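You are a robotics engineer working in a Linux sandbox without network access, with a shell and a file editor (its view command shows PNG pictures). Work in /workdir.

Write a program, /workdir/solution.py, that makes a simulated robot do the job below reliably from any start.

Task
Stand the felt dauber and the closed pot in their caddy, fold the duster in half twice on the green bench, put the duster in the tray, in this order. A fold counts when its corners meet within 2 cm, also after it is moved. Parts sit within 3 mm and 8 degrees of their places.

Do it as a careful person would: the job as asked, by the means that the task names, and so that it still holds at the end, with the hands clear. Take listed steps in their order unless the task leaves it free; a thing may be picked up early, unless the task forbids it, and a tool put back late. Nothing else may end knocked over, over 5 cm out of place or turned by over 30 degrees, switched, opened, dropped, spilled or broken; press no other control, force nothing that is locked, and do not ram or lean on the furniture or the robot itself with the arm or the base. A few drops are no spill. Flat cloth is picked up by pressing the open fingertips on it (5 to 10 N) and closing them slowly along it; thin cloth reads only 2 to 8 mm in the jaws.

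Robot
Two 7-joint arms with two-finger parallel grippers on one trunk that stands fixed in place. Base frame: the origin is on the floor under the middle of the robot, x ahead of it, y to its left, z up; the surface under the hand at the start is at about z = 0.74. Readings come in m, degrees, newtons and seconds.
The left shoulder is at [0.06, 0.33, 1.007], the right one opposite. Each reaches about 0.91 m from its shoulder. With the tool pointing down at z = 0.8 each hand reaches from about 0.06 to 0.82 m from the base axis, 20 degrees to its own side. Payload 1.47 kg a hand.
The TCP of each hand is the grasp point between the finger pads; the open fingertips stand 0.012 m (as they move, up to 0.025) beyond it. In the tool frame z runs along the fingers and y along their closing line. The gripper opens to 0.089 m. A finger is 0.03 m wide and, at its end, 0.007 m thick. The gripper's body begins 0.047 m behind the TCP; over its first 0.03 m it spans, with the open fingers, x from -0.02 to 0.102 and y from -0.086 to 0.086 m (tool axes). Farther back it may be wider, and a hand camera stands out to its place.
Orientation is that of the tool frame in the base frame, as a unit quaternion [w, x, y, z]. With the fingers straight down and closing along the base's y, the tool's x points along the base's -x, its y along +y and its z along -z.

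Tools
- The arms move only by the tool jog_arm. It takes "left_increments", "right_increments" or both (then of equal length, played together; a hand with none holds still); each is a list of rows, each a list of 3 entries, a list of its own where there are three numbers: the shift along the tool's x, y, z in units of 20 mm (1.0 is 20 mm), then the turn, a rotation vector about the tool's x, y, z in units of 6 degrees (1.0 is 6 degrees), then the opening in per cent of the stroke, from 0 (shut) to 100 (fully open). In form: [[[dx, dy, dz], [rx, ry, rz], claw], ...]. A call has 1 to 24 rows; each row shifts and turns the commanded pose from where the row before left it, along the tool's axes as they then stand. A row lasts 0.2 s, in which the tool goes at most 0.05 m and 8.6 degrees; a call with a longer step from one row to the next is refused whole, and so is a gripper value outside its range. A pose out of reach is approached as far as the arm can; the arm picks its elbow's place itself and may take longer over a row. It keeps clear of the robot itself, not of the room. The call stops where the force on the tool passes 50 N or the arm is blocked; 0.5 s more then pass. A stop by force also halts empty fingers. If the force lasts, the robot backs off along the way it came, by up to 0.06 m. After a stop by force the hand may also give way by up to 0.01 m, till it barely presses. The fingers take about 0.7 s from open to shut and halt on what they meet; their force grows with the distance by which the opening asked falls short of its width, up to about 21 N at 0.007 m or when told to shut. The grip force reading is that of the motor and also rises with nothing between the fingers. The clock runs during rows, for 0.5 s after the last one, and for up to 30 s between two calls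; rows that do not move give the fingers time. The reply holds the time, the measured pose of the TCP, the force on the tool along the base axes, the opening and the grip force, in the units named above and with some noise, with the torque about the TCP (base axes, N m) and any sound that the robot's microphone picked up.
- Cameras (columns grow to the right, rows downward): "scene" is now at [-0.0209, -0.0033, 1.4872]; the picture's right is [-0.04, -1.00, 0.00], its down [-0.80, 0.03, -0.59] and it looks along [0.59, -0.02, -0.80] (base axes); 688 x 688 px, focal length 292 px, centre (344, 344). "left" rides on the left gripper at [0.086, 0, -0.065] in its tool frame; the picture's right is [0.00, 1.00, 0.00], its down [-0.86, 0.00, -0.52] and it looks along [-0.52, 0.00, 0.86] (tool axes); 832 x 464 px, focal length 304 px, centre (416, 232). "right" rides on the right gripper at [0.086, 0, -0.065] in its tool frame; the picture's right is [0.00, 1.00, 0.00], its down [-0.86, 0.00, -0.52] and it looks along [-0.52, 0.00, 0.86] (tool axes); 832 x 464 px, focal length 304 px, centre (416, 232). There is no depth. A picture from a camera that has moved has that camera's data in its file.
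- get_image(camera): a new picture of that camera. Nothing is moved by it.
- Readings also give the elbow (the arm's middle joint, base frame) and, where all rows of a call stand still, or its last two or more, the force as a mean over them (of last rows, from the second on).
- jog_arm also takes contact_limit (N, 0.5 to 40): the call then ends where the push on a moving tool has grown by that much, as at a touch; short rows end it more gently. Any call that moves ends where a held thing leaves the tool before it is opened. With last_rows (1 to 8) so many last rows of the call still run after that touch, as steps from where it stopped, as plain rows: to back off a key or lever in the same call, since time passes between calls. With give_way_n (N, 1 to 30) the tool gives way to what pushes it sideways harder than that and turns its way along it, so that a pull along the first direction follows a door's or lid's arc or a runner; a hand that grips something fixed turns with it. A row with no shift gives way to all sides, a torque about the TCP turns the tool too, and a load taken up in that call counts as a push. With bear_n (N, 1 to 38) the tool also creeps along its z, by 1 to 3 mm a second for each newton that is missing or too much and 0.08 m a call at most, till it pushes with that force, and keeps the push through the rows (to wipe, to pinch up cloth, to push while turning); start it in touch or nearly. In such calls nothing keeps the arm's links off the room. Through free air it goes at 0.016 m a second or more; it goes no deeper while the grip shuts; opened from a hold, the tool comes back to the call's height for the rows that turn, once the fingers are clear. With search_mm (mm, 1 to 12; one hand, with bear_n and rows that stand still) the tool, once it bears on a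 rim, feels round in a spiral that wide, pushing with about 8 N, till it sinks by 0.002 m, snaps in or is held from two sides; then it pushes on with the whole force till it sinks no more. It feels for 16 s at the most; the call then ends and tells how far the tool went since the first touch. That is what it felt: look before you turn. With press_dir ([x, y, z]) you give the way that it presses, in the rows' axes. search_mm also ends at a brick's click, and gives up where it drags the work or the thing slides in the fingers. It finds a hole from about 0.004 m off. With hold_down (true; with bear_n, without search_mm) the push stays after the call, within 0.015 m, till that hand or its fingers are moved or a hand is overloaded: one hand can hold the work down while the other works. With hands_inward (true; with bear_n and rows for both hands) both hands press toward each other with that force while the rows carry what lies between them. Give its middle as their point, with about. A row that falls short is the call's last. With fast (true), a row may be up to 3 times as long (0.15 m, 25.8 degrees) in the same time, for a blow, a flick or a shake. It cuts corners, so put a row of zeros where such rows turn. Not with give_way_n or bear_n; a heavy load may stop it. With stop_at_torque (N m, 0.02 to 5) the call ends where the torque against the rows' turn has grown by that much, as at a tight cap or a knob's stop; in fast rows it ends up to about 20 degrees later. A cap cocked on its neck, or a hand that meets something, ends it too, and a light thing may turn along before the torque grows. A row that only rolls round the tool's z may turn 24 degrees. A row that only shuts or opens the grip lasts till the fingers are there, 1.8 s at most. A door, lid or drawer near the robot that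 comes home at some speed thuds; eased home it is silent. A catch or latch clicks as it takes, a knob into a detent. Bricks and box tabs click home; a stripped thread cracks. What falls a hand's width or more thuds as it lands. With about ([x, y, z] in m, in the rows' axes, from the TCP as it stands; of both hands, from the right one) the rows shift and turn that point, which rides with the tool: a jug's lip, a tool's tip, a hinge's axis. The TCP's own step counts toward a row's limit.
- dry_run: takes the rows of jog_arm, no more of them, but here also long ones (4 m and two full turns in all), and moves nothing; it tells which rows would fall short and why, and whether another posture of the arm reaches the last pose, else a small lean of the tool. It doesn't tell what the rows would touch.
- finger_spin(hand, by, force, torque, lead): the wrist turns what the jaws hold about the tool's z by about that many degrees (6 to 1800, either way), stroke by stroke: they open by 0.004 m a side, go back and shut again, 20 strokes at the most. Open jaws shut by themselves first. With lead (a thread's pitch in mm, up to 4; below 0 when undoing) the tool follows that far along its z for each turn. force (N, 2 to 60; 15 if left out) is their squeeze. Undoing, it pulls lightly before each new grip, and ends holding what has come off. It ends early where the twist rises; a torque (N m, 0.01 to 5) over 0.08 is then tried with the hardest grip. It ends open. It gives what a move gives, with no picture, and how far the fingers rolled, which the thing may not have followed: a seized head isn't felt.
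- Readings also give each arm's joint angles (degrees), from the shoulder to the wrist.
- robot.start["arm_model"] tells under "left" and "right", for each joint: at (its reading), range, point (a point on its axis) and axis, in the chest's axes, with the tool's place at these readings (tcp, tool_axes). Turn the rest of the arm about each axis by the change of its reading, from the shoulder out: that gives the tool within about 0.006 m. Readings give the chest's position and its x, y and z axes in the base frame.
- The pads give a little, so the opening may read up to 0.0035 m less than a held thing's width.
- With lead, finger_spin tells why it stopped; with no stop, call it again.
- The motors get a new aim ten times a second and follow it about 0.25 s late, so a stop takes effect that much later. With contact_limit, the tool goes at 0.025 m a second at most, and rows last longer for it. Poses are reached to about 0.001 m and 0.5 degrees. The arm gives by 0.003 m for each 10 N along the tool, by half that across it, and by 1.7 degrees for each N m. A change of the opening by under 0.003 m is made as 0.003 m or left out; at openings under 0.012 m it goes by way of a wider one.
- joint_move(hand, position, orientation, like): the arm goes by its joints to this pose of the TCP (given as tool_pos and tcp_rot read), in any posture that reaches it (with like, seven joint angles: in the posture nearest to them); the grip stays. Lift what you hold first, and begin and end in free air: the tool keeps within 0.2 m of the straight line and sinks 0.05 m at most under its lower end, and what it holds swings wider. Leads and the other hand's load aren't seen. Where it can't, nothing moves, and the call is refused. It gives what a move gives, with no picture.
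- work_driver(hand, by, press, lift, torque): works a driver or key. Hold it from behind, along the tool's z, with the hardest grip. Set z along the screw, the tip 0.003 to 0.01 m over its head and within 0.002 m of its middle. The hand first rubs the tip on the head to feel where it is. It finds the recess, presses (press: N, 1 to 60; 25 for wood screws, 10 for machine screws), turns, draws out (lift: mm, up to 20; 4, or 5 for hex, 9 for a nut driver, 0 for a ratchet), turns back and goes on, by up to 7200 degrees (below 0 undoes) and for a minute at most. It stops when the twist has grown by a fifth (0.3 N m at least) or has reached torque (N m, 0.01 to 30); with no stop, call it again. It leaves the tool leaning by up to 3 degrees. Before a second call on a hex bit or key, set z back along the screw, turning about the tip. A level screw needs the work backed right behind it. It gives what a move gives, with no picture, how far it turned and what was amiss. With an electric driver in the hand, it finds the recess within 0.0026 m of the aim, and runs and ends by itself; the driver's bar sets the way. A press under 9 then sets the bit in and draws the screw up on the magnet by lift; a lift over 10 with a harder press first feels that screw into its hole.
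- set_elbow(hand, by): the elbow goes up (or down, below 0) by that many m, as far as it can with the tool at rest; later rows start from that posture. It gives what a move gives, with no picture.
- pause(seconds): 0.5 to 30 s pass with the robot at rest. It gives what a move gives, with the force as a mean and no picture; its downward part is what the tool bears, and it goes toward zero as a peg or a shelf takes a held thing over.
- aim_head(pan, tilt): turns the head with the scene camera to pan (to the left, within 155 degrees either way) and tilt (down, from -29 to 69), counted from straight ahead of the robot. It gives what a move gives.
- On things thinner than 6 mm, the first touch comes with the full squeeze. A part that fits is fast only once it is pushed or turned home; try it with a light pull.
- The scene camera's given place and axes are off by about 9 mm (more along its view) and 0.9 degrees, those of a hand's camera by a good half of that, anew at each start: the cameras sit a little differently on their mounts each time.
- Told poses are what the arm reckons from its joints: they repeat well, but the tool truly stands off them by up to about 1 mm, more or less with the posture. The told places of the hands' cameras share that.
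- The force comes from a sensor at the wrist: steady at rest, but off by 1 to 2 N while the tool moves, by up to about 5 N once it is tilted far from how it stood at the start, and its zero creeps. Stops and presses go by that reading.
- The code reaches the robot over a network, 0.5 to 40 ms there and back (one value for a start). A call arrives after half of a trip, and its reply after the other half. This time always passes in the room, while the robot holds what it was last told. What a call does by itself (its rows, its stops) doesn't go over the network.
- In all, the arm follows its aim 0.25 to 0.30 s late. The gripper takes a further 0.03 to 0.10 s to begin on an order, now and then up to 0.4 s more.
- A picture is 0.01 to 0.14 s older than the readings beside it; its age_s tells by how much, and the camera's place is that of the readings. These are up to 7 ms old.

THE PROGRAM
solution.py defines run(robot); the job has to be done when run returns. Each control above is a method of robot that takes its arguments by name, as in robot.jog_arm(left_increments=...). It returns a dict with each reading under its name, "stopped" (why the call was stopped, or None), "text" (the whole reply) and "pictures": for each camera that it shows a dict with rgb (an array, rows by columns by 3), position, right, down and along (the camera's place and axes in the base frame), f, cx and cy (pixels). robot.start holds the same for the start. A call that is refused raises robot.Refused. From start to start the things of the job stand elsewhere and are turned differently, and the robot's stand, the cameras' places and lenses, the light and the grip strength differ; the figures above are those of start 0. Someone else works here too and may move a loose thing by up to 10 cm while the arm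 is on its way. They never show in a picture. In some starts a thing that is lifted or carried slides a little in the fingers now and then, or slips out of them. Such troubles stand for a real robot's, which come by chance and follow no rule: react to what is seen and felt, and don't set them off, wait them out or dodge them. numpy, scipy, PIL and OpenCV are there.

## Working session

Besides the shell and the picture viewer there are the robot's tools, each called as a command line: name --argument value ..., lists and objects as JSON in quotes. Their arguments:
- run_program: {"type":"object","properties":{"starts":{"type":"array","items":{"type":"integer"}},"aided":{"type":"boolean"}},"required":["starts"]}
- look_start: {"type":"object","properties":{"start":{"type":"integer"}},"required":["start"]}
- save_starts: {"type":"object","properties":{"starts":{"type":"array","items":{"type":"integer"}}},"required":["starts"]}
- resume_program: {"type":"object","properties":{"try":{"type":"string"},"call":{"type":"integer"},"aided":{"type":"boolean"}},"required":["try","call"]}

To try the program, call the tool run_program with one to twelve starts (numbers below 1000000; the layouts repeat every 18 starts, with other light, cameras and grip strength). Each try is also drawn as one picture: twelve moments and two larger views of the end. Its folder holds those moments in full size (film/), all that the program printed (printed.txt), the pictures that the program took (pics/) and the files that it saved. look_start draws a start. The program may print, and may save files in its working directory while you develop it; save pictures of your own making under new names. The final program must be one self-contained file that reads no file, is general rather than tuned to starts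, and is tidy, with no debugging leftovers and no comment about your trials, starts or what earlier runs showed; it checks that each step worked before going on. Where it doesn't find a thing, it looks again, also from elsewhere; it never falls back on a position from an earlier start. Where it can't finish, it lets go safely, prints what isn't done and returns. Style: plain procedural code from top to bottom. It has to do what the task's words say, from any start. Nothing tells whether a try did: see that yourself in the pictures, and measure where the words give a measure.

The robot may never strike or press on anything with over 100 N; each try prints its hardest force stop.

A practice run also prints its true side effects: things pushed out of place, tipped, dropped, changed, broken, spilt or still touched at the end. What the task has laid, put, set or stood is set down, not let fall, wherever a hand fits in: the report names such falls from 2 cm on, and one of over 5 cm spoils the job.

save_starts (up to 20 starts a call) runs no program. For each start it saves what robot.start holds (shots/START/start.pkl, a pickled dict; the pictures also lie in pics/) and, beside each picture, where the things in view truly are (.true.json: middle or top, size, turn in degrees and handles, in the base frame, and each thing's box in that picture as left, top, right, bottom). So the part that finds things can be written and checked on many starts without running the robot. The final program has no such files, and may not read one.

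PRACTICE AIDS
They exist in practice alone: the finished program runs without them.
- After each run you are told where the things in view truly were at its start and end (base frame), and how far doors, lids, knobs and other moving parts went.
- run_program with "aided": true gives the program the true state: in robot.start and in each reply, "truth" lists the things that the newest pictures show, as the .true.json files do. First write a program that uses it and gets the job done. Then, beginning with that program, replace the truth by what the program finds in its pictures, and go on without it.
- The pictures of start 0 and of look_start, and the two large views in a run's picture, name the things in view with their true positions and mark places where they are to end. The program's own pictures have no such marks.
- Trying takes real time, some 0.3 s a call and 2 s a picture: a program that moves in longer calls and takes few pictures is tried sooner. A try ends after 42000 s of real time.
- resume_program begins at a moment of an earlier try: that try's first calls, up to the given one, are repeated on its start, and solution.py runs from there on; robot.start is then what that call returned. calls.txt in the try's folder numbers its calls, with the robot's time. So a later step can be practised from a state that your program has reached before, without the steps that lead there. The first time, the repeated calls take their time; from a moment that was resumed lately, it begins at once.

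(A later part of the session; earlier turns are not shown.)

run_program --starts '[348,349,350,351,352,353,354,355,356,357,358,359]'

```text
start 348: the program ran to its end; ended at 183 s after 161 calls; force stops 0; side effects: wx pot on the floor; picture: runs/187_start348/film.png
truly, at the start (base frame, m): caddy middle [0.502, -0.127, 0.748], turned -113.0 degrees; turned pot middle [0.394, -0.167, 0.759], turned 98.0 degrees; turned lid middle [0.402, -0.294, 0.756], turned -164.0 degrees; felt dauber middle [0.409, -0.109, 0.767], turned 7.0 degrees; duster middle [0.532, 0.132, 0.764], its own corners [[0.552, 0.165, 0.74], [0.623, 0.13, 0.757], [0.443, 0.057, 0.742], [0.479, 0.193, 0.741]], 25% lying open; green bench top [0.69, -0.32, 0.74], turned 180.0 degrees; tray top [0.704, -0.176, 0.745], turned -94.0 degrees; maple pillar middle [0.462, -0.373, 0.822], turned -90.0 degrees; red candle middle [0.408, -0.373, 0.78], turned -90.0 degrees; maple pillar middle [0.462, -0.421, 0.822], turned -90.0 degrees; red candle middle [0.408, -0.421, 0.78], turned -90.0 degrees; maple pillar middle [0.462, -0.469, 0.822], turned -90.0 degrees; red candle middle [0.408, -0.469, 0.78], turned -90.0 degrees; pillar rack middle [0.435, -0.445, 0.752], turned -90.0 degrees; maple pillar middle [0.462, -0.517, 0.822], turned -90.0 degrees; red candle middle [0.408, -0.517, 0.78], turned -90.0 degrees
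truly, at the end (base frame, m): 
truly, parts that move: postal carton back bottom flap turns from 90 (shut) to 0 (open) degrees: 0 at the start, 0 to 0 on the way, 0 at the end; postal carton back wall turns from 90 (shut) to 0 (open) degrees: 178 at the start, 178 to 178 on the way, 178 at the end; postal carton back top flap turns from 90 (shut) to 0 (open) degrees: 0 at the start, 0 to 0 on the way, 0 at the end; postal carton front bottom flap turns from 90 (shut) to 0 (open) degrees: 0 at the start, 0 to 0 on the way, 0 at the end
Not done: the pot is not in its place, and the steps after that are left.

start 349: the program ran to its end; ended at 445 s after 254 calls; force stops 0; side effects: none; picture: runs/187_start349/film.png
truly, at the start (base frame, m): caddy middle [0.339, -0.058, 0.748], turned 94.0 degrees; turned pot middle [0.253, -0.005, 0.759], turned 162.0 degrees; turned lid middle [0.343, -0.228, 0.756], turned 124.0 degrees; felt dauber middle [0.246, -0.236, 0.767], turned 8.0 degrees; duster middle [0.428, 0.191, 0.76], its own corners [[0.462, 0.236, 0.741], [0.516, 0.152, 0.756], [0.332, 0.146, 0.741], [0.406, 0.27, 0.742]], 26% lying open; green bench top [0.54, -0.27, 0.74], turned 180.0 degrees; tray top [0.563, -0.161, 0.745], turned -93.0 degrees; maple pillar middle [0.312, -0.323, 0.822], turned -90.0 degrees; maple pillar middle [0.312, -0.371, 0.822], turned -90.0 degrees; maple pillar middle [0.312, -0.419, 0.822], turned -90.0 degrees; tray middle [0.563, -0.161, 0.755], turned -93.0 degrees; red candle middle [0.258, -0.323, 0.78], turned -90.0 degrees; vane wheel middle [0.478, -0.38, 0.763], turned -90.0 degrees; red candle middle [0.258, -0.371, 0.78], turned -90.0 degrees; maple pillar middle [0.312, -0.467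, 0.822], turned -90.0 degrees; pillar rack middle [0.285, -0.395, 0.752], turned -90.0 degrees
truly, at the end (base frame, m): caddy middle [0.338, -0.059, 0.748], turned 94.0 degrees; turned pot middle [0.341, -0.086, 0.763], turned 162.0 degrees; turned lid middle [0.341, -0.086, 0.79], turned 124.0 degrees; felt dauber middle [0.336, -0.016, 0.771], turned 9.0 degrees; duster middle [0.557, -0.204, 0.75], its own corners [[0.505, -0.13, 0.749], [0.497, -0.114, 0.746], [0.499, -0.116, 0.747], [0.495, -0.122, 0.747]], 24% lying open; green bench top [0.54, -0.27, 0.74], turned 180.0 degrees; tray top [0.565, -0.172, 0.745], turned -93.0 degrees; maple pillar middle [0.312, -0.467, 0.822], turned -90.0 degrees; red tape gun middle [0.404, 0.5, 0.769], turned 0.0 degrees; maple pillar middle [0.312, -0.419, 0.822], turned -90.0 degrees; pyramid base middle [0.445, -0.59, 0.755], turned -90.0 degrees; fan shaft middle [0.258, -0.734, 0.825], turned -90.0 degrees; turned tree middle [0.258, -0.546, 0.783], turned -90.0 degrees; turned tree middle [0.258, -0.593, 0.783], turned -90.0 degrees; maple pillar middle [0.312, -0.371, 0.822], turned -90.0 degrees; turned tree middle [0.258, -0.64, 0.783], turned -90.0 degrees
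truly, parts that move: postal carton back wall turns from 90 (shut) to 0 (open) degrees: 178 at the start, 178 to 178 on the way, 178 at the end; postal carton back top flap turns from 90 (shut) to 0 (open) degrees: 0 at the start, 0 to 0 on the way, 0 at the end; postal carton back bottom flap turns from 90 (shut) to 0 (open) degrees: 0 at the start, 0 to 0 on the way, 0 at the end; postal carton left wall turns from 90 (shut) to 0 (open) degrees: 2 at the start, 2 to 2 on the way, 2 at the end; postal carton left top flap turns from 90 (shut) to 0 (open) degrees: 0 at the start, 0 to 0 on the way, 0 at the end; postal carton front bottom flap turns from 90 (shut) to 0 (open) degrees: 0 at the start, 0 to 0 on the way, 0 at the end
Done.

start 350: the program ran to its end; ended at 2088 s after 1044 calls; force stops 0; side effects: none; picture: runs/187_start350/film.png
truly, at the start (base frame, m): caddy middle [0.555, -0.335, 0.748], turned -90.0 degrees; turned pot middle [0.569, -0.099, 0.759], turned 23.0 degrees; turned lid middle [0.452, -0.361, 0.756], turned -164.0 degrees; felt dauber middle [0.513, -0.217, 0.767], turned -41.0 degrees; duster middle [0.57, 0.064, 0.757], its own corners [[0.614, 0.089, 0.741], [0.664, 0.023, 0.756], [0.46, 0.037, 0.741], [0.566, 0.152, 0.741]], 29% lying open; green bench top [0.74, -0.42, 0.74], turned 180.0 degrees; tray top [0.739, -0.306, 0.745], turned -83.0 degrees; maple pillar middle [0.512, -0.473, 0.822], turned -90.0 degrees; maple pillar middle [0.512, -0.521, 0.822], turned -90.0 degrees; maple pillar middle [0.512, -0.569, 0.822], turned -90.0 degrees; red candle middle [0.458, -0.473, 0.78], turned -90.0 degrees; red candle middle [0.458, -0.521, 0.78], turned -90.0 degrees; maple pillar middle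 [0.512, -0.617, 0.822], turned -90.0 degrees; red candle middle [0.458, -0.569, 0.78], turned -90.0 degrees; pillar rack middle [0.485, -0.545, 0.752], turned -90.0 degrees; red candle middle [0.458, -0.617, 0.78], turned -90.0 degrees
truly, at the end (base frame, m): caddy middle [0.557, -0.335, 0.748], turned -90.0 degrees; turned pot middle [0.557, -0.307, 0.763], turned 24.0 degrees; turned lid middle [0.557, -0.308, 0.79], turned -165.0 degrees; felt dauber middle [0.556, -0.378, 0.771], turned -39.0 degrees; duster middle [0.75, -0.292, 0.749], its own corners [[0.685, -0.21, 0.762], [0.685, -0.213, 0.759], [0.691, -0.208, 0.756], [0.694, -0.207, 0.753]], 25% lying open; green bench top [0.74, -0.42, 0.74], turned 180.0 degrees; tray top [0.748, -0.288, 0.745], turned -81.0 degrees; maple pillar middle [0.512, -0.569, 0.822], turned -90.0 degrees; maple pillar middle [0.512, -0.521, 0.822], turned -90.0 degrees; maple pillar middle [0.512, -0.617, 0.822], turned -90.0 degrees; maple pillar middle [0.512, -0.473, 0.822], turned -90.0 degrees; red candle middle [0.458, -0.569, 0.78], turned -90.0 degrees; red candle middle [0.458, -0.521, 0.78], turned -90.0 degrees; red candle middle [0.458, -0.617, 0.78], turned -90.0 degrees; red candle middle [0.458, -0.473, 0.78], turned -90.0 degrees; turned tree middle [0.458, -0.696, 0.783], turned -90.0 degrees
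truly, parts that move: postal carton back bottom flap turns from 90 (shut) to 0 (open) degrees: 0 at the start, 0 to 0 on the way, 0 at the end; postal carton back wall turns from 90 (shut) to 0 (open) degrees: 178 at the start, 178 to 178 on the way, 178 at the end; postal carton front bottom flap turns from 90 (shut) to 0 (open) degrees: 0 at the start, 0 to 0 on the way, 0 at the end; postal carton left bottom flap turns from 90 (shut) to 0 (open) degrees: 0 at the start, 0 to 0 on the way, 0 at the end; postal carton left wall turns from 90 (shut) to 0 (open) degrees: 2 at the start, 2 to 2 on the way, 2 at the end; postal carton back top flap turns from 90 (shut) to 0 (open) degrees: 0 at the start, 0 to 0 on the way, 0 at the end; postal carton left top flap turns from 90 (shut) to 0 (open) degrees: 0 at the start, 0 to 0 on the way, 0 at the end
Not done: the duster is not seen to lie in the tray with its corners together.

start 351: the program ran to its end; ended at 511 s after 293 calls; force stops 0; side effects: none; picture: runs/187_start351/film.png
truly, at the start (base frame, m): caddy middle [0.55, -0.15, 0.748], turned -90.0 degrees; turned pot middle [0.454, -0.072, 0.759], turned 52.0 degrees; turned lid middle [0.629, 0.04, 0.756], turned -150.0 degrees; felt dauber middle [0.463, -0.211, 0.767], turned 125.0 degrees; duster middle [0.57, 0.16, 0.759], its own corners [[0.598, 0.207, 0.743], [0.664, 0.144, 0.766], [0.479, 0.098, 0.741], [0.52, 0.248, 0.743]], 28% lying open; green bench top [0.74, -0.27, 0.74], turned 180.0 degrees; tray top [0.726, -0.149, 0.745], turned -101.0 degrees; maple pillar middle [0.512, -0.323, 0.822], turned -90.0 degrees; maple pillar middle [0.512, -0.371, 0.822], turned -90.0 degrees; red candle middle [0.458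, -0.323, 0.78], turned -90.0 degrees; red candle middle [0.458, -0.371, 0.78], turned -90.0 degrees; maple pillar middle [0.512, -0.419, 0.822], turned -90.0 degrees; red candle middle [0.458, -0.419, 0.78], turned -90.0 degrees; pillar rack middle [0.485, -0.395, 0.752], turned -90.0 degrees; maple pillar middle [0.512, -0.467, 0.822], turned -90.0 degrees; red candle middle [0.458, -0.467, 0.78], turned -90.0 degrees
truly, at the end (base frame, m): caddy middle [0.55, -0.152, 0.748], turned -89.0 degrees; turned pot middle [0.551, -0.124, 0.763], turned 51.0 degrees; turned lid middle [0.551, -0.124, 0.79], turned -148.0 degrees; felt dauber middle [0.551, -0.195, 0.771], turned 125.0 degrees; duster middle [0.729, -0.174, 0.749], its own corners [[0.71, -0.077, 0.749], [0.706, -0.072, 0.746], [0.705, -0.075, 0.747], [0.703, -0.069, 0.747]], 25% lying open; green bench top [0.74, -0.27, 0.74], turned 180.0 degrees; tray top [0.726, -0.157, 0.745], turned -102.0 degrees; maple pillar middle [0.512, -0.467, 0.822], turned -90.0 degrees; fan shaft middle [0.458, -0.734, 0.825], turned -90.0 degrees; turned tree middle [0.458, -0.546, 0.783], turned -90.0 degrees; turned tree middle [0.458, -0.593, 0.783], turned -90.0 degrees; turned tree middle [0.458, -0.64, 0.783], turned -90.0 degrees; maple pillar middle [0.512, -0.419, 0.822], turned -90.0 degrees; red candle middle [0.458, -0.467, 0.78], turned -90.0 degrees; turned tree middle [0.458, -0.687, 0.783], turned -90.0 degrees; red candle middle [0.458, -0.419, 0.78], turned -90.0 degrees
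truly, parts that move: postal carton back bottom flap turns from 90 (shut) to 0 (open) degrees: 0 at the start, 0 to 0 on the way, 0 at the end; postal carton back wall turns from 90 (shut) to 0 (open) degrees: 178 at the start, 178 to 178 on the way, 178 at the end; postal carton back top flap turns from 90 (shut) to 0 (open) degrees: 0 at the start, 0 to 0 on the way, 0 at the end; postal carton front bottom flap turns from 90 (shut) to 0 (open) degrees: 0 at the start, 0 to 0 on the way, 0 at the end
Done.

start 352: the program ran to its end; ended at 1071 s after 577 calls; force stops 0; side effects: none; picture: runs/187_start352/film.png
truly, at the start (base frame, m): caddy middle [0.469, -0.256, 0.748], turned -92.0 degrees; turned pot middle [0.392, -0.113, 0.759], turned -137.0 degrees; turned lid middle [0.342, -0.277, 0.756], turned -88.0 degrees; felt dauber middle [0.331, -0.351, 0.767], turned -37.0 degrees; duster middle [0.56, 0.101, 0.76], its own corners [[0.599, 0.137, 0.745], [0.66, 0.08, 0.76], [0.456, 0.049, 0.741], [0.549, 0.182, 0.743]], 28% lying open; green bench top [0.64, -0.37, 0.74], turned -180.0 degrees; tray top [0.647, -0.24, 0.745], turned -88.0 degrees; fan shaft middle [0.358, -0.834, 0.825], turned -90.0 degrees; turned tree middle [0.358, -0.693, 0.783], turned -90.0 degrees; turned tree middle [0.358, -0.646, 0.783], turned -90.0 degrees; maple pillar middle [0.412, -0.567, 0.822], turned -90.0 degrees; turned tree middle [0.358, -0.74, 0.783], turned -90.0 degrees; turned tree middle [0.358, -0.787, 0.783], turned -90.0 degrees; red candle middle [0.358, -0.567, 0.78], turned -90.0 degrees; maple pillar middle [0.412, -0.519, 0.822], turned -90.0 degrees; tree rack middle [0.358, -0.74, 0.765], turned -90.0 degrees
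truly, at the end (base frame, m): caddy middle [0.47, -0.257, 0.748], turned -92.0 degrees; turned pot middle [0.471, -0.228, 0.763], turned -149.0 degrees; turned lid middle [0.471, -0.229, 0.79], turned -87.0 degrees; felt dauber middle [0.468, -0.3, 0.771], turned -37.0 degrees; duster middle [0.65, -0.262, 0.749], its own corners [[0.615, -0.161, 0.755], [0.622, -0.165, 0.752], [0.611, -0.175, 0.754], [0.613, -0.163, 0.755]], 25% lying open; green bench top [0.64, -0.37, 0.74], turned -180.0 degrees; tray top [0.649, -0.249, 0.745], turned -88.0 degrees; maple pillar middle [0.412, -0.567, 0.822], turned -90.0 degrees; maple pillar middle [0.412, -0.519, 0.822], turned -90.0 degrees; maple pillar middle [0.412, -0.471, 0.822], turned -90.0 degrees; maple pillar middle [0.412, -0.423, 0.822], turned -90.0 degrees; red candle middle [0.358, -0.567, 0.78], turned -90.0 degrees; red candle middle [0.358, -0.519, 0.78], turned -90.0 degrees; turned tree middle [0.358, -0.646, 0.783], turned -90.0 degrees; red candle middle [0.358, -0.471, 0.78], turned -90.0 degrees; postal carton back bottom flap middle [0.391, 0.6, 0.751], turned to 0.0 degrees (shut 90.0, open 0.0)
truly, parts that move: postal carton back bottom flap turns from 90 (shut) to 0 (open) degrees: 0 at the start, 0 to 0 on the way, 0 at the end; postal carton back wall turns from 90 (shut) to 0 (open) degrees: 178 at the start, 178 to 178 on the way, 178 at the end; postal carton back top flap turns from 90 (shut) to 0 (open) degrees: 0 at the start, 0 to 0 on the way, 0 at the end; postal carton front bottom flap turns from 90 (shut) to 0 (open) degrees: 0 at the start, 0 to 0 on the way, 0 at the end; postal carton left bottom flap turns from 90 (shut) to 0 (open) degrees: 0 at the start, 0 to 0 on the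 way, 0 at the end; postal carton left wall turns from 90 (shut) to 0 (open) degrees: 2 at the start, 2 to 2 on the way, 2 at the end; postal carton left top flap turns from 90 (shut) to 0 (open) degrees: 0 at the start, 0 to 0 on the way, 0 at the end
Done.

start 353: the program ran to its end; ended at 1947 s after 985 calls; force stops 0; side effects: none; picture: runs/187_start353/film.png
truly, at the start (base frame, m): caddy middle [0.335, -0.141, 0.748], turned -95.0 degrees; turned pot middle [0.237, -0.301, 0.759], turned 61.0 degrees; turned lid middle [0.231, -0.189, 0.756], turned -128.0 degrees; felt dauber middle [0.345, -0.034, 0.767], turned 106.0 degrees; duster middle [0.373, 0.157, 0.758], its own corners [[0.406, 0.203, 0.741], [0.467, 0.12, 0.763], [0.27, 0.104, 0.741], [0.341, 0.233, 0.741]], 27% lying open; green bench top [0.54, -0.32, 0.74], turned 180.0 degrees; tray top [0.54, -0.164, 0.745], turned -68.0 degrees; maple pillar middle [0.312, -0.373, 0.822], turned -90.0 degrees; maple pillar middle [0.312, -0.421, 0.822], turned -90.0 degrees; maple pillar middle [0.312, -0.469, 0.822], turned -90.0 degrees; red candle middle [0.258, -0.373, 0.78], turned -90.0 degrees; red candle middle [0.258, -0.421, 0.78], turned -90.0 degrees; maple pillar middle [0.312, -0.517, 0.822], turned -90.0 degrees; tray middle [0.54, -0.164, 0.755], turned -68.0 degrees; vane wheel middle [0.478, -0.43, 0.763], turned -90.0 degrees; pillar rack middle [0.285, -0.445, 0.752], turned -90.0 degrees
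truly, at the end (base frame, m): caddy middle [0.336, -0.144, 0.748], turned -95.0 degrees; turned pot middle [0.338, -0.116, 0.763], turned 61.0 degrees; turned lid middle [0.338, -0.117, 0.79], turned -128.0 degrees; felt dauber middle [0.332, -0.187, 0.771], turned 103.0 degrees; duster middle [0.543, -0.191, 0.749], its own corners [[0.467, -0.135, 0.746], [0.473, -0.126, 0.746], [0.445, -0.135, 0.746], [0.479, -0.107, 0.759]], 28% lying open; green bench top [0.54, -0.32, 0.74], turned 180.0 degrees; tray top [0.557, -0.178, 0.745], turned -67.0 degrees; maple pillar middle [0.312, -0.517, 0.822], turned -90.0 degrees; maple pillar middle [0.312, -0.469, 0.822], turned -90.0 degrees; maple pillar middle [0.312, -0.421, 0.822], turned -90.0 degrees; red tape gun middle [0.404, 0.45, 0.769], turned 0.0 degrees; pyramid base middle [0.445, -0.64, 0.755], turned -90.0 degrees; postal carton right wall middle [0.38, 0.62, 0.744], turned to 2.0 degrees (shut 90.0, open 0.0); maple pillar middle [0.312, -0.373, 0.822], turned -90.0 degrees; postal carton back wall middle [0.38, 0.65, 0.751], turned to 178.0 degrees (shut 90.0, open 0.0); turned tree middle [0.258, -0.596, 0.783], turned -90.0 degrees
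truly, parts that move: postal carton right wall turns from 90 (shut) to 0 (open) degrees: 2 at the start, 2 to 2 on the way, 2 at the end; postal carton back wall turns from 90 (shut) to 0 (open) degrees: 178 at the start, 178 to 178 on the way, 178 at the end; postal carton right top flap turns from 90 (shut) to 0 (open) degrees: -0 at the start, -0 to -0 on the way, -0 at the end; postal carton back top flap turns from 90 (shut) to 0 (open) degrees: 0 at the start, 0 to 0 on the way, 0 at the end; postal carton right bottom flap turns from 90 (shut) to 0 (open) degrees: -0 at the start, -0 to -0 on the way, -0 at the end; postal carton back bottom flap turns from 90 (shut) to 0 (open) degrees: 0 at the start, 0 to 0 on the way, 0 at the end; postal carton left wall turns from 90 (shut) to 0 (open) degrees: 2 at the start, 2 to 2 on the way, 2 at the end; postal carton left top flap turns from 90 (shut) to 0 (open) degrees: 0 at the start, 0 to 0 on the way, 0 at the end
Not done: the duster is not seen to lie in the tray with its corners together.

start 354: the program ran to its end; ended at 1198 s after 655 calls; force stops 0; side effects: none; picture: runs/187_start354/film.png
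truly, at the start (base frame, m): caddy middle [0.362, -0.191, 0.748], turned -90.0 degrees; turned pot middle [0.374, -0.062, 0.759], turned 154.0 degrees; turned lid middle [0.27, -0.208, 0.756], turned 119.0 degrees; felt dauber middle [0.294, -0.285, 0.767], turned 69.0 degrees; duster middle [0.426, 0.143, 0.76], its own corners [[0.452, 0.2, 0.741], [0.522, 0.138, 0.761], [0.326, 0.075, 0.741], [0.396, 0.222, 0.741]], 27% lying open; green bench top [0.54, -0.32, 0.74], turned 180.0 degrees; tray top [0.554, -0.215, 0.745], turned -93.0 degrees; maple pillar middle [0.312, -0.373, 0.822], turned -90.0 degrees; maple pillar middle [0.312, -0.421, 0.822], turned -90.0 degrees; tray middle [0.554, -0.215, 0.755], turned -93.0 degrees; vane wheel middle [0.478, -0.43, 0.763], turned -90.0 degrees; maple pillar middle [0.312, -0.469, 0.822], turned -90.0 degrees; red candle middle [0.258, -0.373, 0.78], turned -90.0 degrees; maple pillar middle [0.312, -0.517, 0.822], turned -90.0 degrees; red candle middle [0.258, -0.421, 0.78], turned -90.0 degrees; pillar rack middle [0.285, -0.445, 0.752], turned -90.0 degrees
truly, at the end (base frame, m): caddy middle [0.362, -0.19, 0.748], turned -90.0 degrees; turned pot middle [0.363, -0.162, 0.763], turned 154.0 degrees; turned lid middle [0.363, -0.162, 0.79], turned 119.0 degrees; felt dauber middle [0.363, -0.233, 0.771], turned 70.0 degrees; duster middle [0.539, -0.23, 0.749], its own corners [[0.491, -0.132, 0.757], [0.487, -0.14, 0.753], [0.486, -0.141, 0.747], [0.48, -0.151, 0.746]], 25% lying open; green bench top [0.54, -0.32, 0.74], turned 180.0 degrees; tray top [0.556, -0.223, 0.745], turned -93.0 degrees; maple pillar middle [0.312, -0.517, 0.822], turned -90.0 degrees; maple pillar middle [0.312, -0.469,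 0.822], turned -90.0 degrees; maple pillar middle [0.312, -0.421, 0.822], turned -90.0 degrees; red tape gun middle [0.404, 0.45, 0.769], turned 0.0 degrees; pyramid base middle [0.445, -0.64, 0.755], turned -90.0 degrees; postal carton right wall middle [0.38, 0.62, 0.744], turned to 2.0 degrees (shut 90.0, open 0.0); maple pillar middle [0.312, -0.373, 0.822], turned -90.0 degrees; postal carton back wall middle [0.38, 0.65, 0.751], turned to 178.0 degrees (shut 90.0, open 0.0); turned tree middle [0.258, -0.596, 0.783], turned -90.0 degrees
truly, parts that move: postal carton right wall turns from 90 (shut) to 0 (open) degrees: 2 at the start, 2 to 2 on the way, 2 at the end; postal carton back wall turns from 90 (shut) to 0 (open) degrees: 178 at the start, 178 to 178 on the way, 178 at the end; postal carton right top flap turns from 90 (shut) to 0 (open) degrees: -0 at the start, -0 to -0 on the way, -0 at the end; postal carton back top flap turns from 90 (shut) to 0 (open) degrees: 0 at the start, 0 to 0 on the way, 0 at the end; postal carton right bottom flap turns from 90 (shut) to 0 (open) degrees: -0 at the start, -0 to -0 on the way, -0 at the end; postal carton back bottom flap turns from 90 (shut) to 0 (open) degrees: 0 at the start, 0 to 0 on the way, 0 at the end; postal carton left wall turns from 90 (shut) to 0 (open) degrees: 2 at the start, 2 to 2 on the way, 2 at the end; postal carton left top flap turns from 90 (shut) to 0 (open) degrees: 0 at the start, 0 to 0 on the way, 0 at the end
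Done.

start 355: the program ran to its end; ended at 1483 s after 769 calls; force stops 0; side effects: none; picture: runs/187_start355/film.png
truly, at the start (base frame, m): caddy middle [0.362, -0.253, 0.748], turned -96.0 degrees; turned pot middle [0.344, -0.102, 0.759], turned 115.0 degrees; turned lid middle [0.254, -0.158, 0.756], turned -43.0 degrees; felt dauber middle [0.276, -0.242, 0.767], turned -179.0 degrees; duster middle [0.339, 0.118, 0.756], its own corners [[0.386, 0.134, 0.741], [0.436, 0.073, 0.763], [0.235, 0.087, 0.741], [0.288, 0.209, 0.741]], 29% lying open; green bench top [0.54, -0.32, 0.74], turned -180.0 degrees; tray top [0.554, -0.174, 0.745], turned -108.0 degrees; maple pillar middle [0.312, -0.373, 0.822], turned -90.0 degrees; maple pillar middle [0.312, -0.421, 0.822], turned -90.0 degrees; vane wheel middle [0.478, -0.43, 0.763], turned -90.0 degrees; maple pillar middle [0.312, -0.469, 0.822], turned -90.0 degrees; maple pillar middle [0.312, -0.517, 0.822], turned -90.0 degrees; red candle middle [0.258, -0.373, 0.78], turned -90.0 degrees; pillar rack middle [0.285, -0.445, 0.752], turned -90.0 degrees; tray middle [0.554, -0.174, 0.755], turned -108.0 degrees; pyramid base middle [0.445, -0.64, 0.755], turned -90.0 degrees
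truly, at the end (base frame, m): caddy middle [0.364, -0.254, 0.748], turned -96.0 degrees; turned pot middle [0.367, -0.225, 0.763], turned 115.0 degrees; turned lid middle [0.367, -0.225, 0.79], turned -43.0 degrees; felt dauber middle [0.359, -0.297, 0.771], turned -179.0 degrees; duster middle [0.543, -0.159, 0.749], its own corners [[0.513, -0.057, 0.75], [0.517, -0.061, 0.749], [0.496, -0.064, 0.749], [0.511, -0.06, 0.757]], 26% lying open; green bench top [0.54, -0.32, 0.74], turned -180.0 degrees; tray top [0.554, -0.174, 0.745], turned -108.0 degrees; maple pillar middle [0.312, -0.517, 0.822], turned -90.0 degrees; maple pillar middle [0.312, -0.469, 0.822], turned -90.0 degrees; maple pillar middle [0.312, -0.421, 0.822], turned -90.0 degrees; red tape gun middle [0.404, 0.45, 0.769], turned 0.0 degrees; pyramid base middle [0.445, -0.64, 0.755], turned -90.0 degrees; postal carton right wall middle [0.38, 0.62, 0.744], turned to 2.0 degrees (shut 90.0, open 0.0); postal carton back wall middle [0.38, 0.65, 0.751], turned to 178.0 degrees (shut 90.0, open 0.0); maple pillar middle [0.312, -0.373, 0.822], turned -90.0 degrees; postal carton back top flap middle [0.469, 0.65, 0.751], turned to 0.0 degrees (shut 90.0, open 0.0)
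truly, parts that move: postal carton right wall turns from 90 (shut) to 0 (open) degrees: 2 at the start, 2 to 2 on the way, 2 at the end; postal carton right top flap turns from 90 (shut) to 0 (open) degrees: -0 at the start, -0 to -0 on the way, -0 at the end; postal carton back wall turns from 90 (shut) to 0 (open) degrees: 178 at the start, 178 to 178 on the way, 178 at the end; postal carton back top flap turns from 90 (shut) to 0 (open) degrees: 0 at the start, 0 to 0 on the way, 0 at the end; postal carton right bottom flap turns from 90 (shut) to 0 (open) degrees: -0 at the start, -0 to -0 on the way, -0 at the end; postal carton back bottom flap turns from 90 (shut) to 0 (open) degrees: 0 at the start, 0 to 0 on the way, 0 at the end; postal carton left wall turns from 90 (shut) to 0 (open) degrees: 2 at the start, 2 to 2 on the way, 2 at the end; postal carton left top flap turns from 90 (shut) to 0 (open) degrees: 0 at the start, 0 to 0 on the way, 0 at the end
Not done: the duster is not seen to lie in the tray with its corners together.

start 356: the program ran to its end; ended at 1740 s after 910 calls; force stops 0; side effects: none; picture: runs/187_start356/film.png
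truly, at the start (base frame, m): caddy middle [0.379, -0.198, 0.748], turned -100.0 degrees; turned pot middle [0.334, -0.01, 0.759], turned 93.0 degrees; turned lid middle [0.229, -0.037, 0.756], turned -78.0 degrees; felt dauber middle [0.291, -0.254, 0.767], turned 161.0 degrees; duster middle [0.383, 0.165, 0.756], its own corners [[0.423, 0.178, 0.741], [0.479, 0.126, 0.767], [0.268, 0.14, 0.741], [0.371, 0.252, 0.741]], 28% lying open; green bench top [0.54, -0.27, 0.74], turned 180.0 degrees; tray top [0.576, -0.152, 0.745], turned -98.0 degrees; maple pillar middle [0.312, -0.323, 0.822], turned -90.0 degrees; maple pillar middle [0.312, -0.371, 0.822], turned -90.0 degrees; maple pillar middle [0.312, -0.419, 0.822], turned -90.0 degrees; red candle middle [0.258, -0.323, 0.78], turned -90.0 degrees; tray middle [0.576, -0.152, 0.755], turned -98.0 degrees; vane wheel middle [0.478, -0.38, 0.763], turned -90.0 degrees; red candle middle [0.258, -0.371, 0.78], turned -90.0 degrees; maple pillar middle [0.312, -0.467, 0.822], turned -90.0 degrees; pillar rack middle [0.285, -0.395, 0.752], turned -90.0 degrees
truly, at the end (base frame, m): caddy middle [0.38, -0.197, 0.748], turned -100.0 degrees; turned pot middle [0.385, -0.17, 0.763], turned 93.0 degrees; turned lid middle [0.386, -0.169, 0.79], turned -79.0 degrees; felt dauber middle [0.373, -0.24, 0.771], turned 161.0 degrees; duster middle [0.565, -0.172, 0.749], its own corners [[0.507, -0.083, 0.748], [0.507, -0.09, 0.756], [0.507, -0.083, 0.757], [0.522, -0.099, 0.747]], 25% lying open; green bench top [0.54, -0.27, 0.74], turned 180.0 degrees; tray top [0.575, -0.156, 0.745], turned -97.0 degrees; maple pillar middle [0.312, -0.467, 0.822], turned -90.0 degrees; red tape gun middle [0.404, 0.5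, 0.769], turned 0.0 degrees; maple pillar middle [0.312, -0.419, 0.822], turned -90.0 degrees; pyramid base middle [0.445, -0.59, 0.755], turned -90.0 degrees; fan shaft middle [0.258, -0.734, 0.825], turned -90.0 degrees; turned tree middle [0.258, -0.546, 0.783], turned -90.0 degrees; maple pillar middle [0.312, -0.371, 0.822], turned -90.0 degrees; turned tree middle [0.258, -0.593, 0.783], turned -90.0 degrees; turned tree middle [0.258, -0.64, 0.783], turned -90.0 degrees
truly, parts that move: postal carton right wall turns from 90 (shut) to 0 (open) degrees: 2 at the start, 2 to 2 on the way, 2 at the end; postal carton back wall turns from 90 (shut) to 0 (open) degrees: 178 at the start, 178 to 178 on the way, 178 at the end; postal carton back top flap turns from 90 (shut) to 0 (open) degrees: 0 at the start, 0 to 0 on the way, 0 at the end; postal carton right bottom flap turns from 90 (shut) to 0 (open) degrees: -0 at the start, -0 to -0 on the way, -0 at the end; postal carton back bottom flap turns from 90 (shut) to 0 (open) degrees: 0 at the start, 0 to 0 on the way, 0 at the end; postal carton left wall turns from 90 (shut) to 0 (open) degrees: 2 at the start, 2 to 2 on the way, 2 at the end; postal carton left top flap turns from 90 (shut) to 0 (open) degrees: 0 at the start, 0 to 0 on the way, 0 at the end
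Not done: the duster is not seen to lie in the tray with its corners together.

start 357: the program ran to its end; ended at 703 s after 377 calls; force stops 0; side effects: none; picture: runs/187_start357/film.png
truly, at the start (base frame, m): caddy middle [0.438, -0.146, 0.748], turned -92.0 degrees; turned pot middle [0.386, 0.039, 0.759], turned -133.0 degrees; turned lid middle [0.35, -0.149, 0.756], turned -88.0 degrees; felt dauber middle [0.357, -0.258, 0.767], turned -164.0 degrees; duster middle [0.46, 0.248, 0.757], its own corners [[0.49, 0.302, 0.741], [0.559, 0.223, 0.763], [0.369, 0.167, 0.741], [0.426, 0.317, 0.741]], 28% lying open; green bench top [0.64, -0.27, 0.74], turned 180.0 degrees; tray top [0.633, -0.104, 0.745], turned -96.0 degrees; maple pillar middle [0.412, -0.323, 0.822], turned -90.0 degrees; maple pillar middle [0.412, -0.371, 0.822], turned -90.0 degrees; maple pillar middle [0.412, -0.419, 0.822], turned -90.0 degrees; red candle middle [0.358, -0.323, 0.78], turned -90.0 degrees; red candle middle [0.358, -0.371, 0.78], turned -90.0 degrees; maple pillar middle [0.412, -0.467, 0.822], turned -90.0 degrees; pillar rack middle [0.385, -0.395, 0.752], turned -90.0 degrees; red candle middle [0.358, -0.419, 0.78], turned -90.0 degrees; vane wheel middle [0.578, -0.38, 0.763], turned -90.0 degrees
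truly, at the end (base frame, m): caddy middle [0.438, -0.146, 0.748], turned -92.0 degrees; turned pot middle [0.44, -0.117, 0.763], turned -133.0 degrees; turned lid middle [0.44, -0.116, 0.79], turned -87.0 degrees; felt dauber middle [0.437, -0.188, 0.771], turned -165.0 degrees; duster middle [0.627, -0.129, 0.75], its own corners [[0.564, -0.043, 0.746], [0.569, -0.05, 0.757], [0.569, -0.051, 0.752], [0.563, -0.043, 0.746]], 25% lying open; green bench top [0.64, -0.27, 0.74], turned 180.0 degrees; tray top [0.633, -0.104, 0.745], turned -96.0 degrees; maple pillar middle [0.412, -0.467, 0.822], turned -90.0 degrees; fan shaft middle [0.358, -0.734, 0.825], turned -90.0 degrees; maple pillar middle [0.412, -0.419, 0.822], turned -90.0 degrees; turned tree middle [0.358, -0.546, 0.783], turned -90.0 degrees; turned tree middle [0.358, -0.593, 0.783], turned -90.0 degrees; turned tree middle [0.358, -0.64, 0.783], turned -90.0 degrees; red candle middle [0.358, -0.467, 0.78], turned -90.0 degrees; maple pillar middle [0.412, -0.371, 0.822], turned -90.0 degrees; turned tree middle [0.358, -0.687, 0.783], turned -90.0 degrees
truly, parts that move: postal carton back bottom flap turns from 90 (shut) to 0 (open) degrees: 0 at the start, 0 to 0 on the way, 0 at the end; postal carton back wall turns from 90 (shut) to 0 (open) degrees: 178 at the start, 178 to 178 on the way, 178 at the end; postal carton back top flap turns from 90 (shut) to 0 (open) degrees: 0 at the start, 0 to 0 on the way, 0 at the end; postal carton front bottom flap turns from 90 (shut) to 0 (open) degrees: 0 at the start, 0 to 0 on the way, 0 at the end; postal carton left bottom flap turns from 90 (shut) to 0 (open) degrees: 0 at the start, 0 to 0 on the way, 0 at the end; postal carton left wall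 turns from 90 (shut) to 0 (open) degrees: 2 at the start, 2 to 2 on the way, 2 at the end
Done.

start 358: the program ran to its end; ended at 560 s after 321 calls; force stops 0; side effects: none; picture: runs/187_start358/film.png
truly, at the start (base frame, m): caddy middle [0.443, -0.146, 0.748], turned -100.0 degrees; turned pot middle [0.346, -0.168, 0.759], turned 165.0 degrees; turned lid middle [0.419, -0.015, 0.756], turned 44.0 degrees; felt dauber middle [0.394, -0.253, 0.767], turned -131.0 degrees; duster middle [0.442, 0.207, 0.754], its own corners [[0.511, 0.195, 0.742], [0.531, 0.154, 0.761], [0.318, 0.185, 0.741], [0.442, 0.3, 0.741]], 30% lying open; green bench top [0.64, -0.27, 0.74], turned 180.0 degrees; tray top [0.642, -0.118, 0.745], turned -76.0 degrees; maple pillar middle [0.412, -0.323, 0.822], turned -90.0 degrees; maple pillar middle [0.412, -0.371, 0.822], turned -90.0 degrees; maple pillar middle [0.412, -0.419, 0.822], turned -90.0 degrees; vane wheel middle [0.578, -0.38, 0.763], turned -90.0 degrees; red candle middle [0.358, -0.323, 0.78], turned -90.0 degrees; maple pillar middle [0.412, -0.467, 0.822], turned -90.0 degrees; red candle middle [0.358, -0.371, 0.78], turned -90.0 degrees; pillar rack middle [0.385, -0.395, 0.752], turned -90.0 degrees; red candle middle [0.358, -0.419, 0.78], turned -90.0 degrees
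truly, at the end (base frame, m): caddy middle [0.443, -0.145, 0.748], turned -99.0 degrees; turned pot middle [0.447, -0.116, 0.763], turned 166.0 degrees; turned lid middle [0.447, -0.116, 0.79], turned 44.0 degrees; felt dauber middle [0.437, -0.187, 0.771], turned -131.0 degrees; duster middle [0.657, -0.148, 0.749], its own corners [[0.611, -0.062, 0.753], [0.602, -0.06, 0.749], [0.602, -0.067, 0.749], [0.603, -0.059, 0.75]], 24% lying open; green bench top [0.64, -0.27, 0.74], turned 180.0 degrees; tray top [0.647, -0.128, 0.745], turned -76.0 degrees; maple pillar middle [0.412, -0.467, 0.822], turned -90.0 degrees; fan shaft middle [0.358, -0.734, 0.825], turned -90.0 degrees; maple pillar middle [0.412, -0.419, 0.822], turned -90.0 degrees; turned tree middle [0.358, -0.546, 0.783], turned -90.0 degrees; turned tree middle [0.358, -0.593, 0.783], turned -90.0 degrees; turned tree middle [0.358, -0.64, 0.783], turned -90.0 degrees; red candle middle [0.358, -0.467, 0.78], turned -90.0 degrees; maple pillar middle [0.412, -0.371, 0.822], turned -90.0 degrees; turned tree middle [0.358, -0.687, 0.783], turned -90.0 degrees
truly, parts that move: postal carton back bottom flap turns from 90 (shut) to 0 (open) degrees: 0 at the start, 0 to 0 on the way, 0 at the end; postal carton back wall turns from 90 (shut) to 0 (open) degrees: 178 at the start, 178 to 178 on the way, 178 at the end; postal carton back top flap turns from 90 (shut) to 0 (open) degrees: 0 at the start, 0 to 0 on the way, 0 at the end; postal carton front bottom flap turns from 90 (shut) to 0 (open) degrees: 0 at the start, 0 to 0 on the way, 0 at the end; postal carton left bottom flap turns from 90 (shut) to 0 (open) degrees: 0 at the start, 0 to 0 on the way, 0 at the end
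Done.

start 359: the program ran to its end; ended at 1262 s after 691 calls; force stops 0; side effects: none; picture: runs/187_start359/film.png
truly, at the start (base frame, m): caddy middle [0.446, -0.238, 0.748], turned -93.0 degrees; turned pot middle [0.414, -0.117, 0.759], turned -85.0 degrees; turned lid middle [0.338, -0.058, 0.756], turned 94.0 degrees; felt dauber middle [0.444, -0.362, 0.767], turned -46.0 degrees; duster middle [0.421, 0.124, 0.755], its own corners [[0.469, 0.142, 0.741], [0.524, 0.085, 0.765], [0.32, 0.093, 0.742], [0.384, 0.208, 0.741]], 28% lying open; green bench top [0.64, -0.37, 0.74], turned 180.0 degrees; tray top [0.646, -0.225, 0.745], turned -66.0 degrees; maple pillar middle [0.412, -0.423, 0.822], turned -90.0 degrees; maple pillar middle [0.412, -0.471, 0.822], turned -90.0 degrees; red candle middle [0.358, -0.423, 0.78], turned -90.0 degrees; maple pillar middle [0.412, -0.519, 0.822], turned -90.0 degrees; red candle middle [0.358, -0.471, 0.78], turned -90.0 degrees; maple pillar middle [0.412, -0.567, 0.822], turned -90.0 degrees; red candle middle [0.358, -0.519, 0.78], turned -90.0 degrees; pillar rack middle [0.385, -0.495, 0.752], turned -90.0 degrees; red candle middle [0.358, -0.567, 0.78], turned -90.0 degrees
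truly, at the end (base frame, m): caddy middle [0.446, -0.237, 0.748], turned -93.0 degrees; turned pot middle [0.447, -0.208, 0.763], turned -82.0 degrees; turned lid middle [0.448, -0.209, 0.79], turned 94.0 degrees; felt dauber middle [0.443, -0.28, 0.771], turned -46.0 degrees; duster middle [0.667, -0.27, 0.749], its own corners [[0.587, -0.204, 0.748], [0.588, -0.206, 0.75], [0.59, -0.203, 0.75], [0.583, -0.198, 0.746]], 25% lying open; green bench top [0.64, -0.37, 0.74], turned 180.0 degrees; tray top [0.66, -0.247, 0.745], turned -67.0 degrees; maple pillar middle [0.412, -0.567, 0.822], turned -90.0 degrees; maple pillar middle [0.412, -0.519, 0.822], turned -90.0 degrees; maple pillar middle [0.412, -0.471, 0.822], turned -90.0 degrees; maple pillar middle [0.412, -0.423, 0.822], turned -90.0 degrees; red candle middle [0.358, -0.567, 0.78], turned -90.0 degrees; red candle middle [0.358, -0.519, 0.78], turned -90.0 degrees; turned tree middle [0.358, -0.646, 0.783], turned -90.0 degrees; red candle middle [0.358, -0.471, 0.78], turned -90.0 degrees; postal carton back bottom flap middle [0.391, 0.6, 0.751], turned to 0.0 degrees (shut 90.0, open 0.0)
truly, parts that move: postal carton back bottom flap turns from 90 (shut) to 0 (open) degrees: 0 at the start, 0 to 0 on the way, 0 at the end; postal carton back wall turns from 90 (shut) to 0 (open) degrees: 178 at the start, 178 to 178 on the way, 178 at the end; postal carton back top flap turns from 90 (shut) to 0 (open) degrees: 0 at the start, 0 to 0 on the way, 0 at the end; postal carton front bottom flap turns from 90 (shut) to 0 (open) degrees: 0 at the start, 0 to 0 on the way, 0 at the end; postal carton left bottom flap turns from 90 (shut) to 0 (open) degrees: 0 at the start, 0 to 0 on the way,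 0 at the end; postal carton left wall turns from 90 (shut) to 0 (open) degrees: 2 at the start, 2 to 2 on the way, 2 at the end; postal carton left top flap turns from 90 (shut) to 0 (open) degrees: 0 at the start, 0 to 0 on the way, 0 at the end
Done.
```

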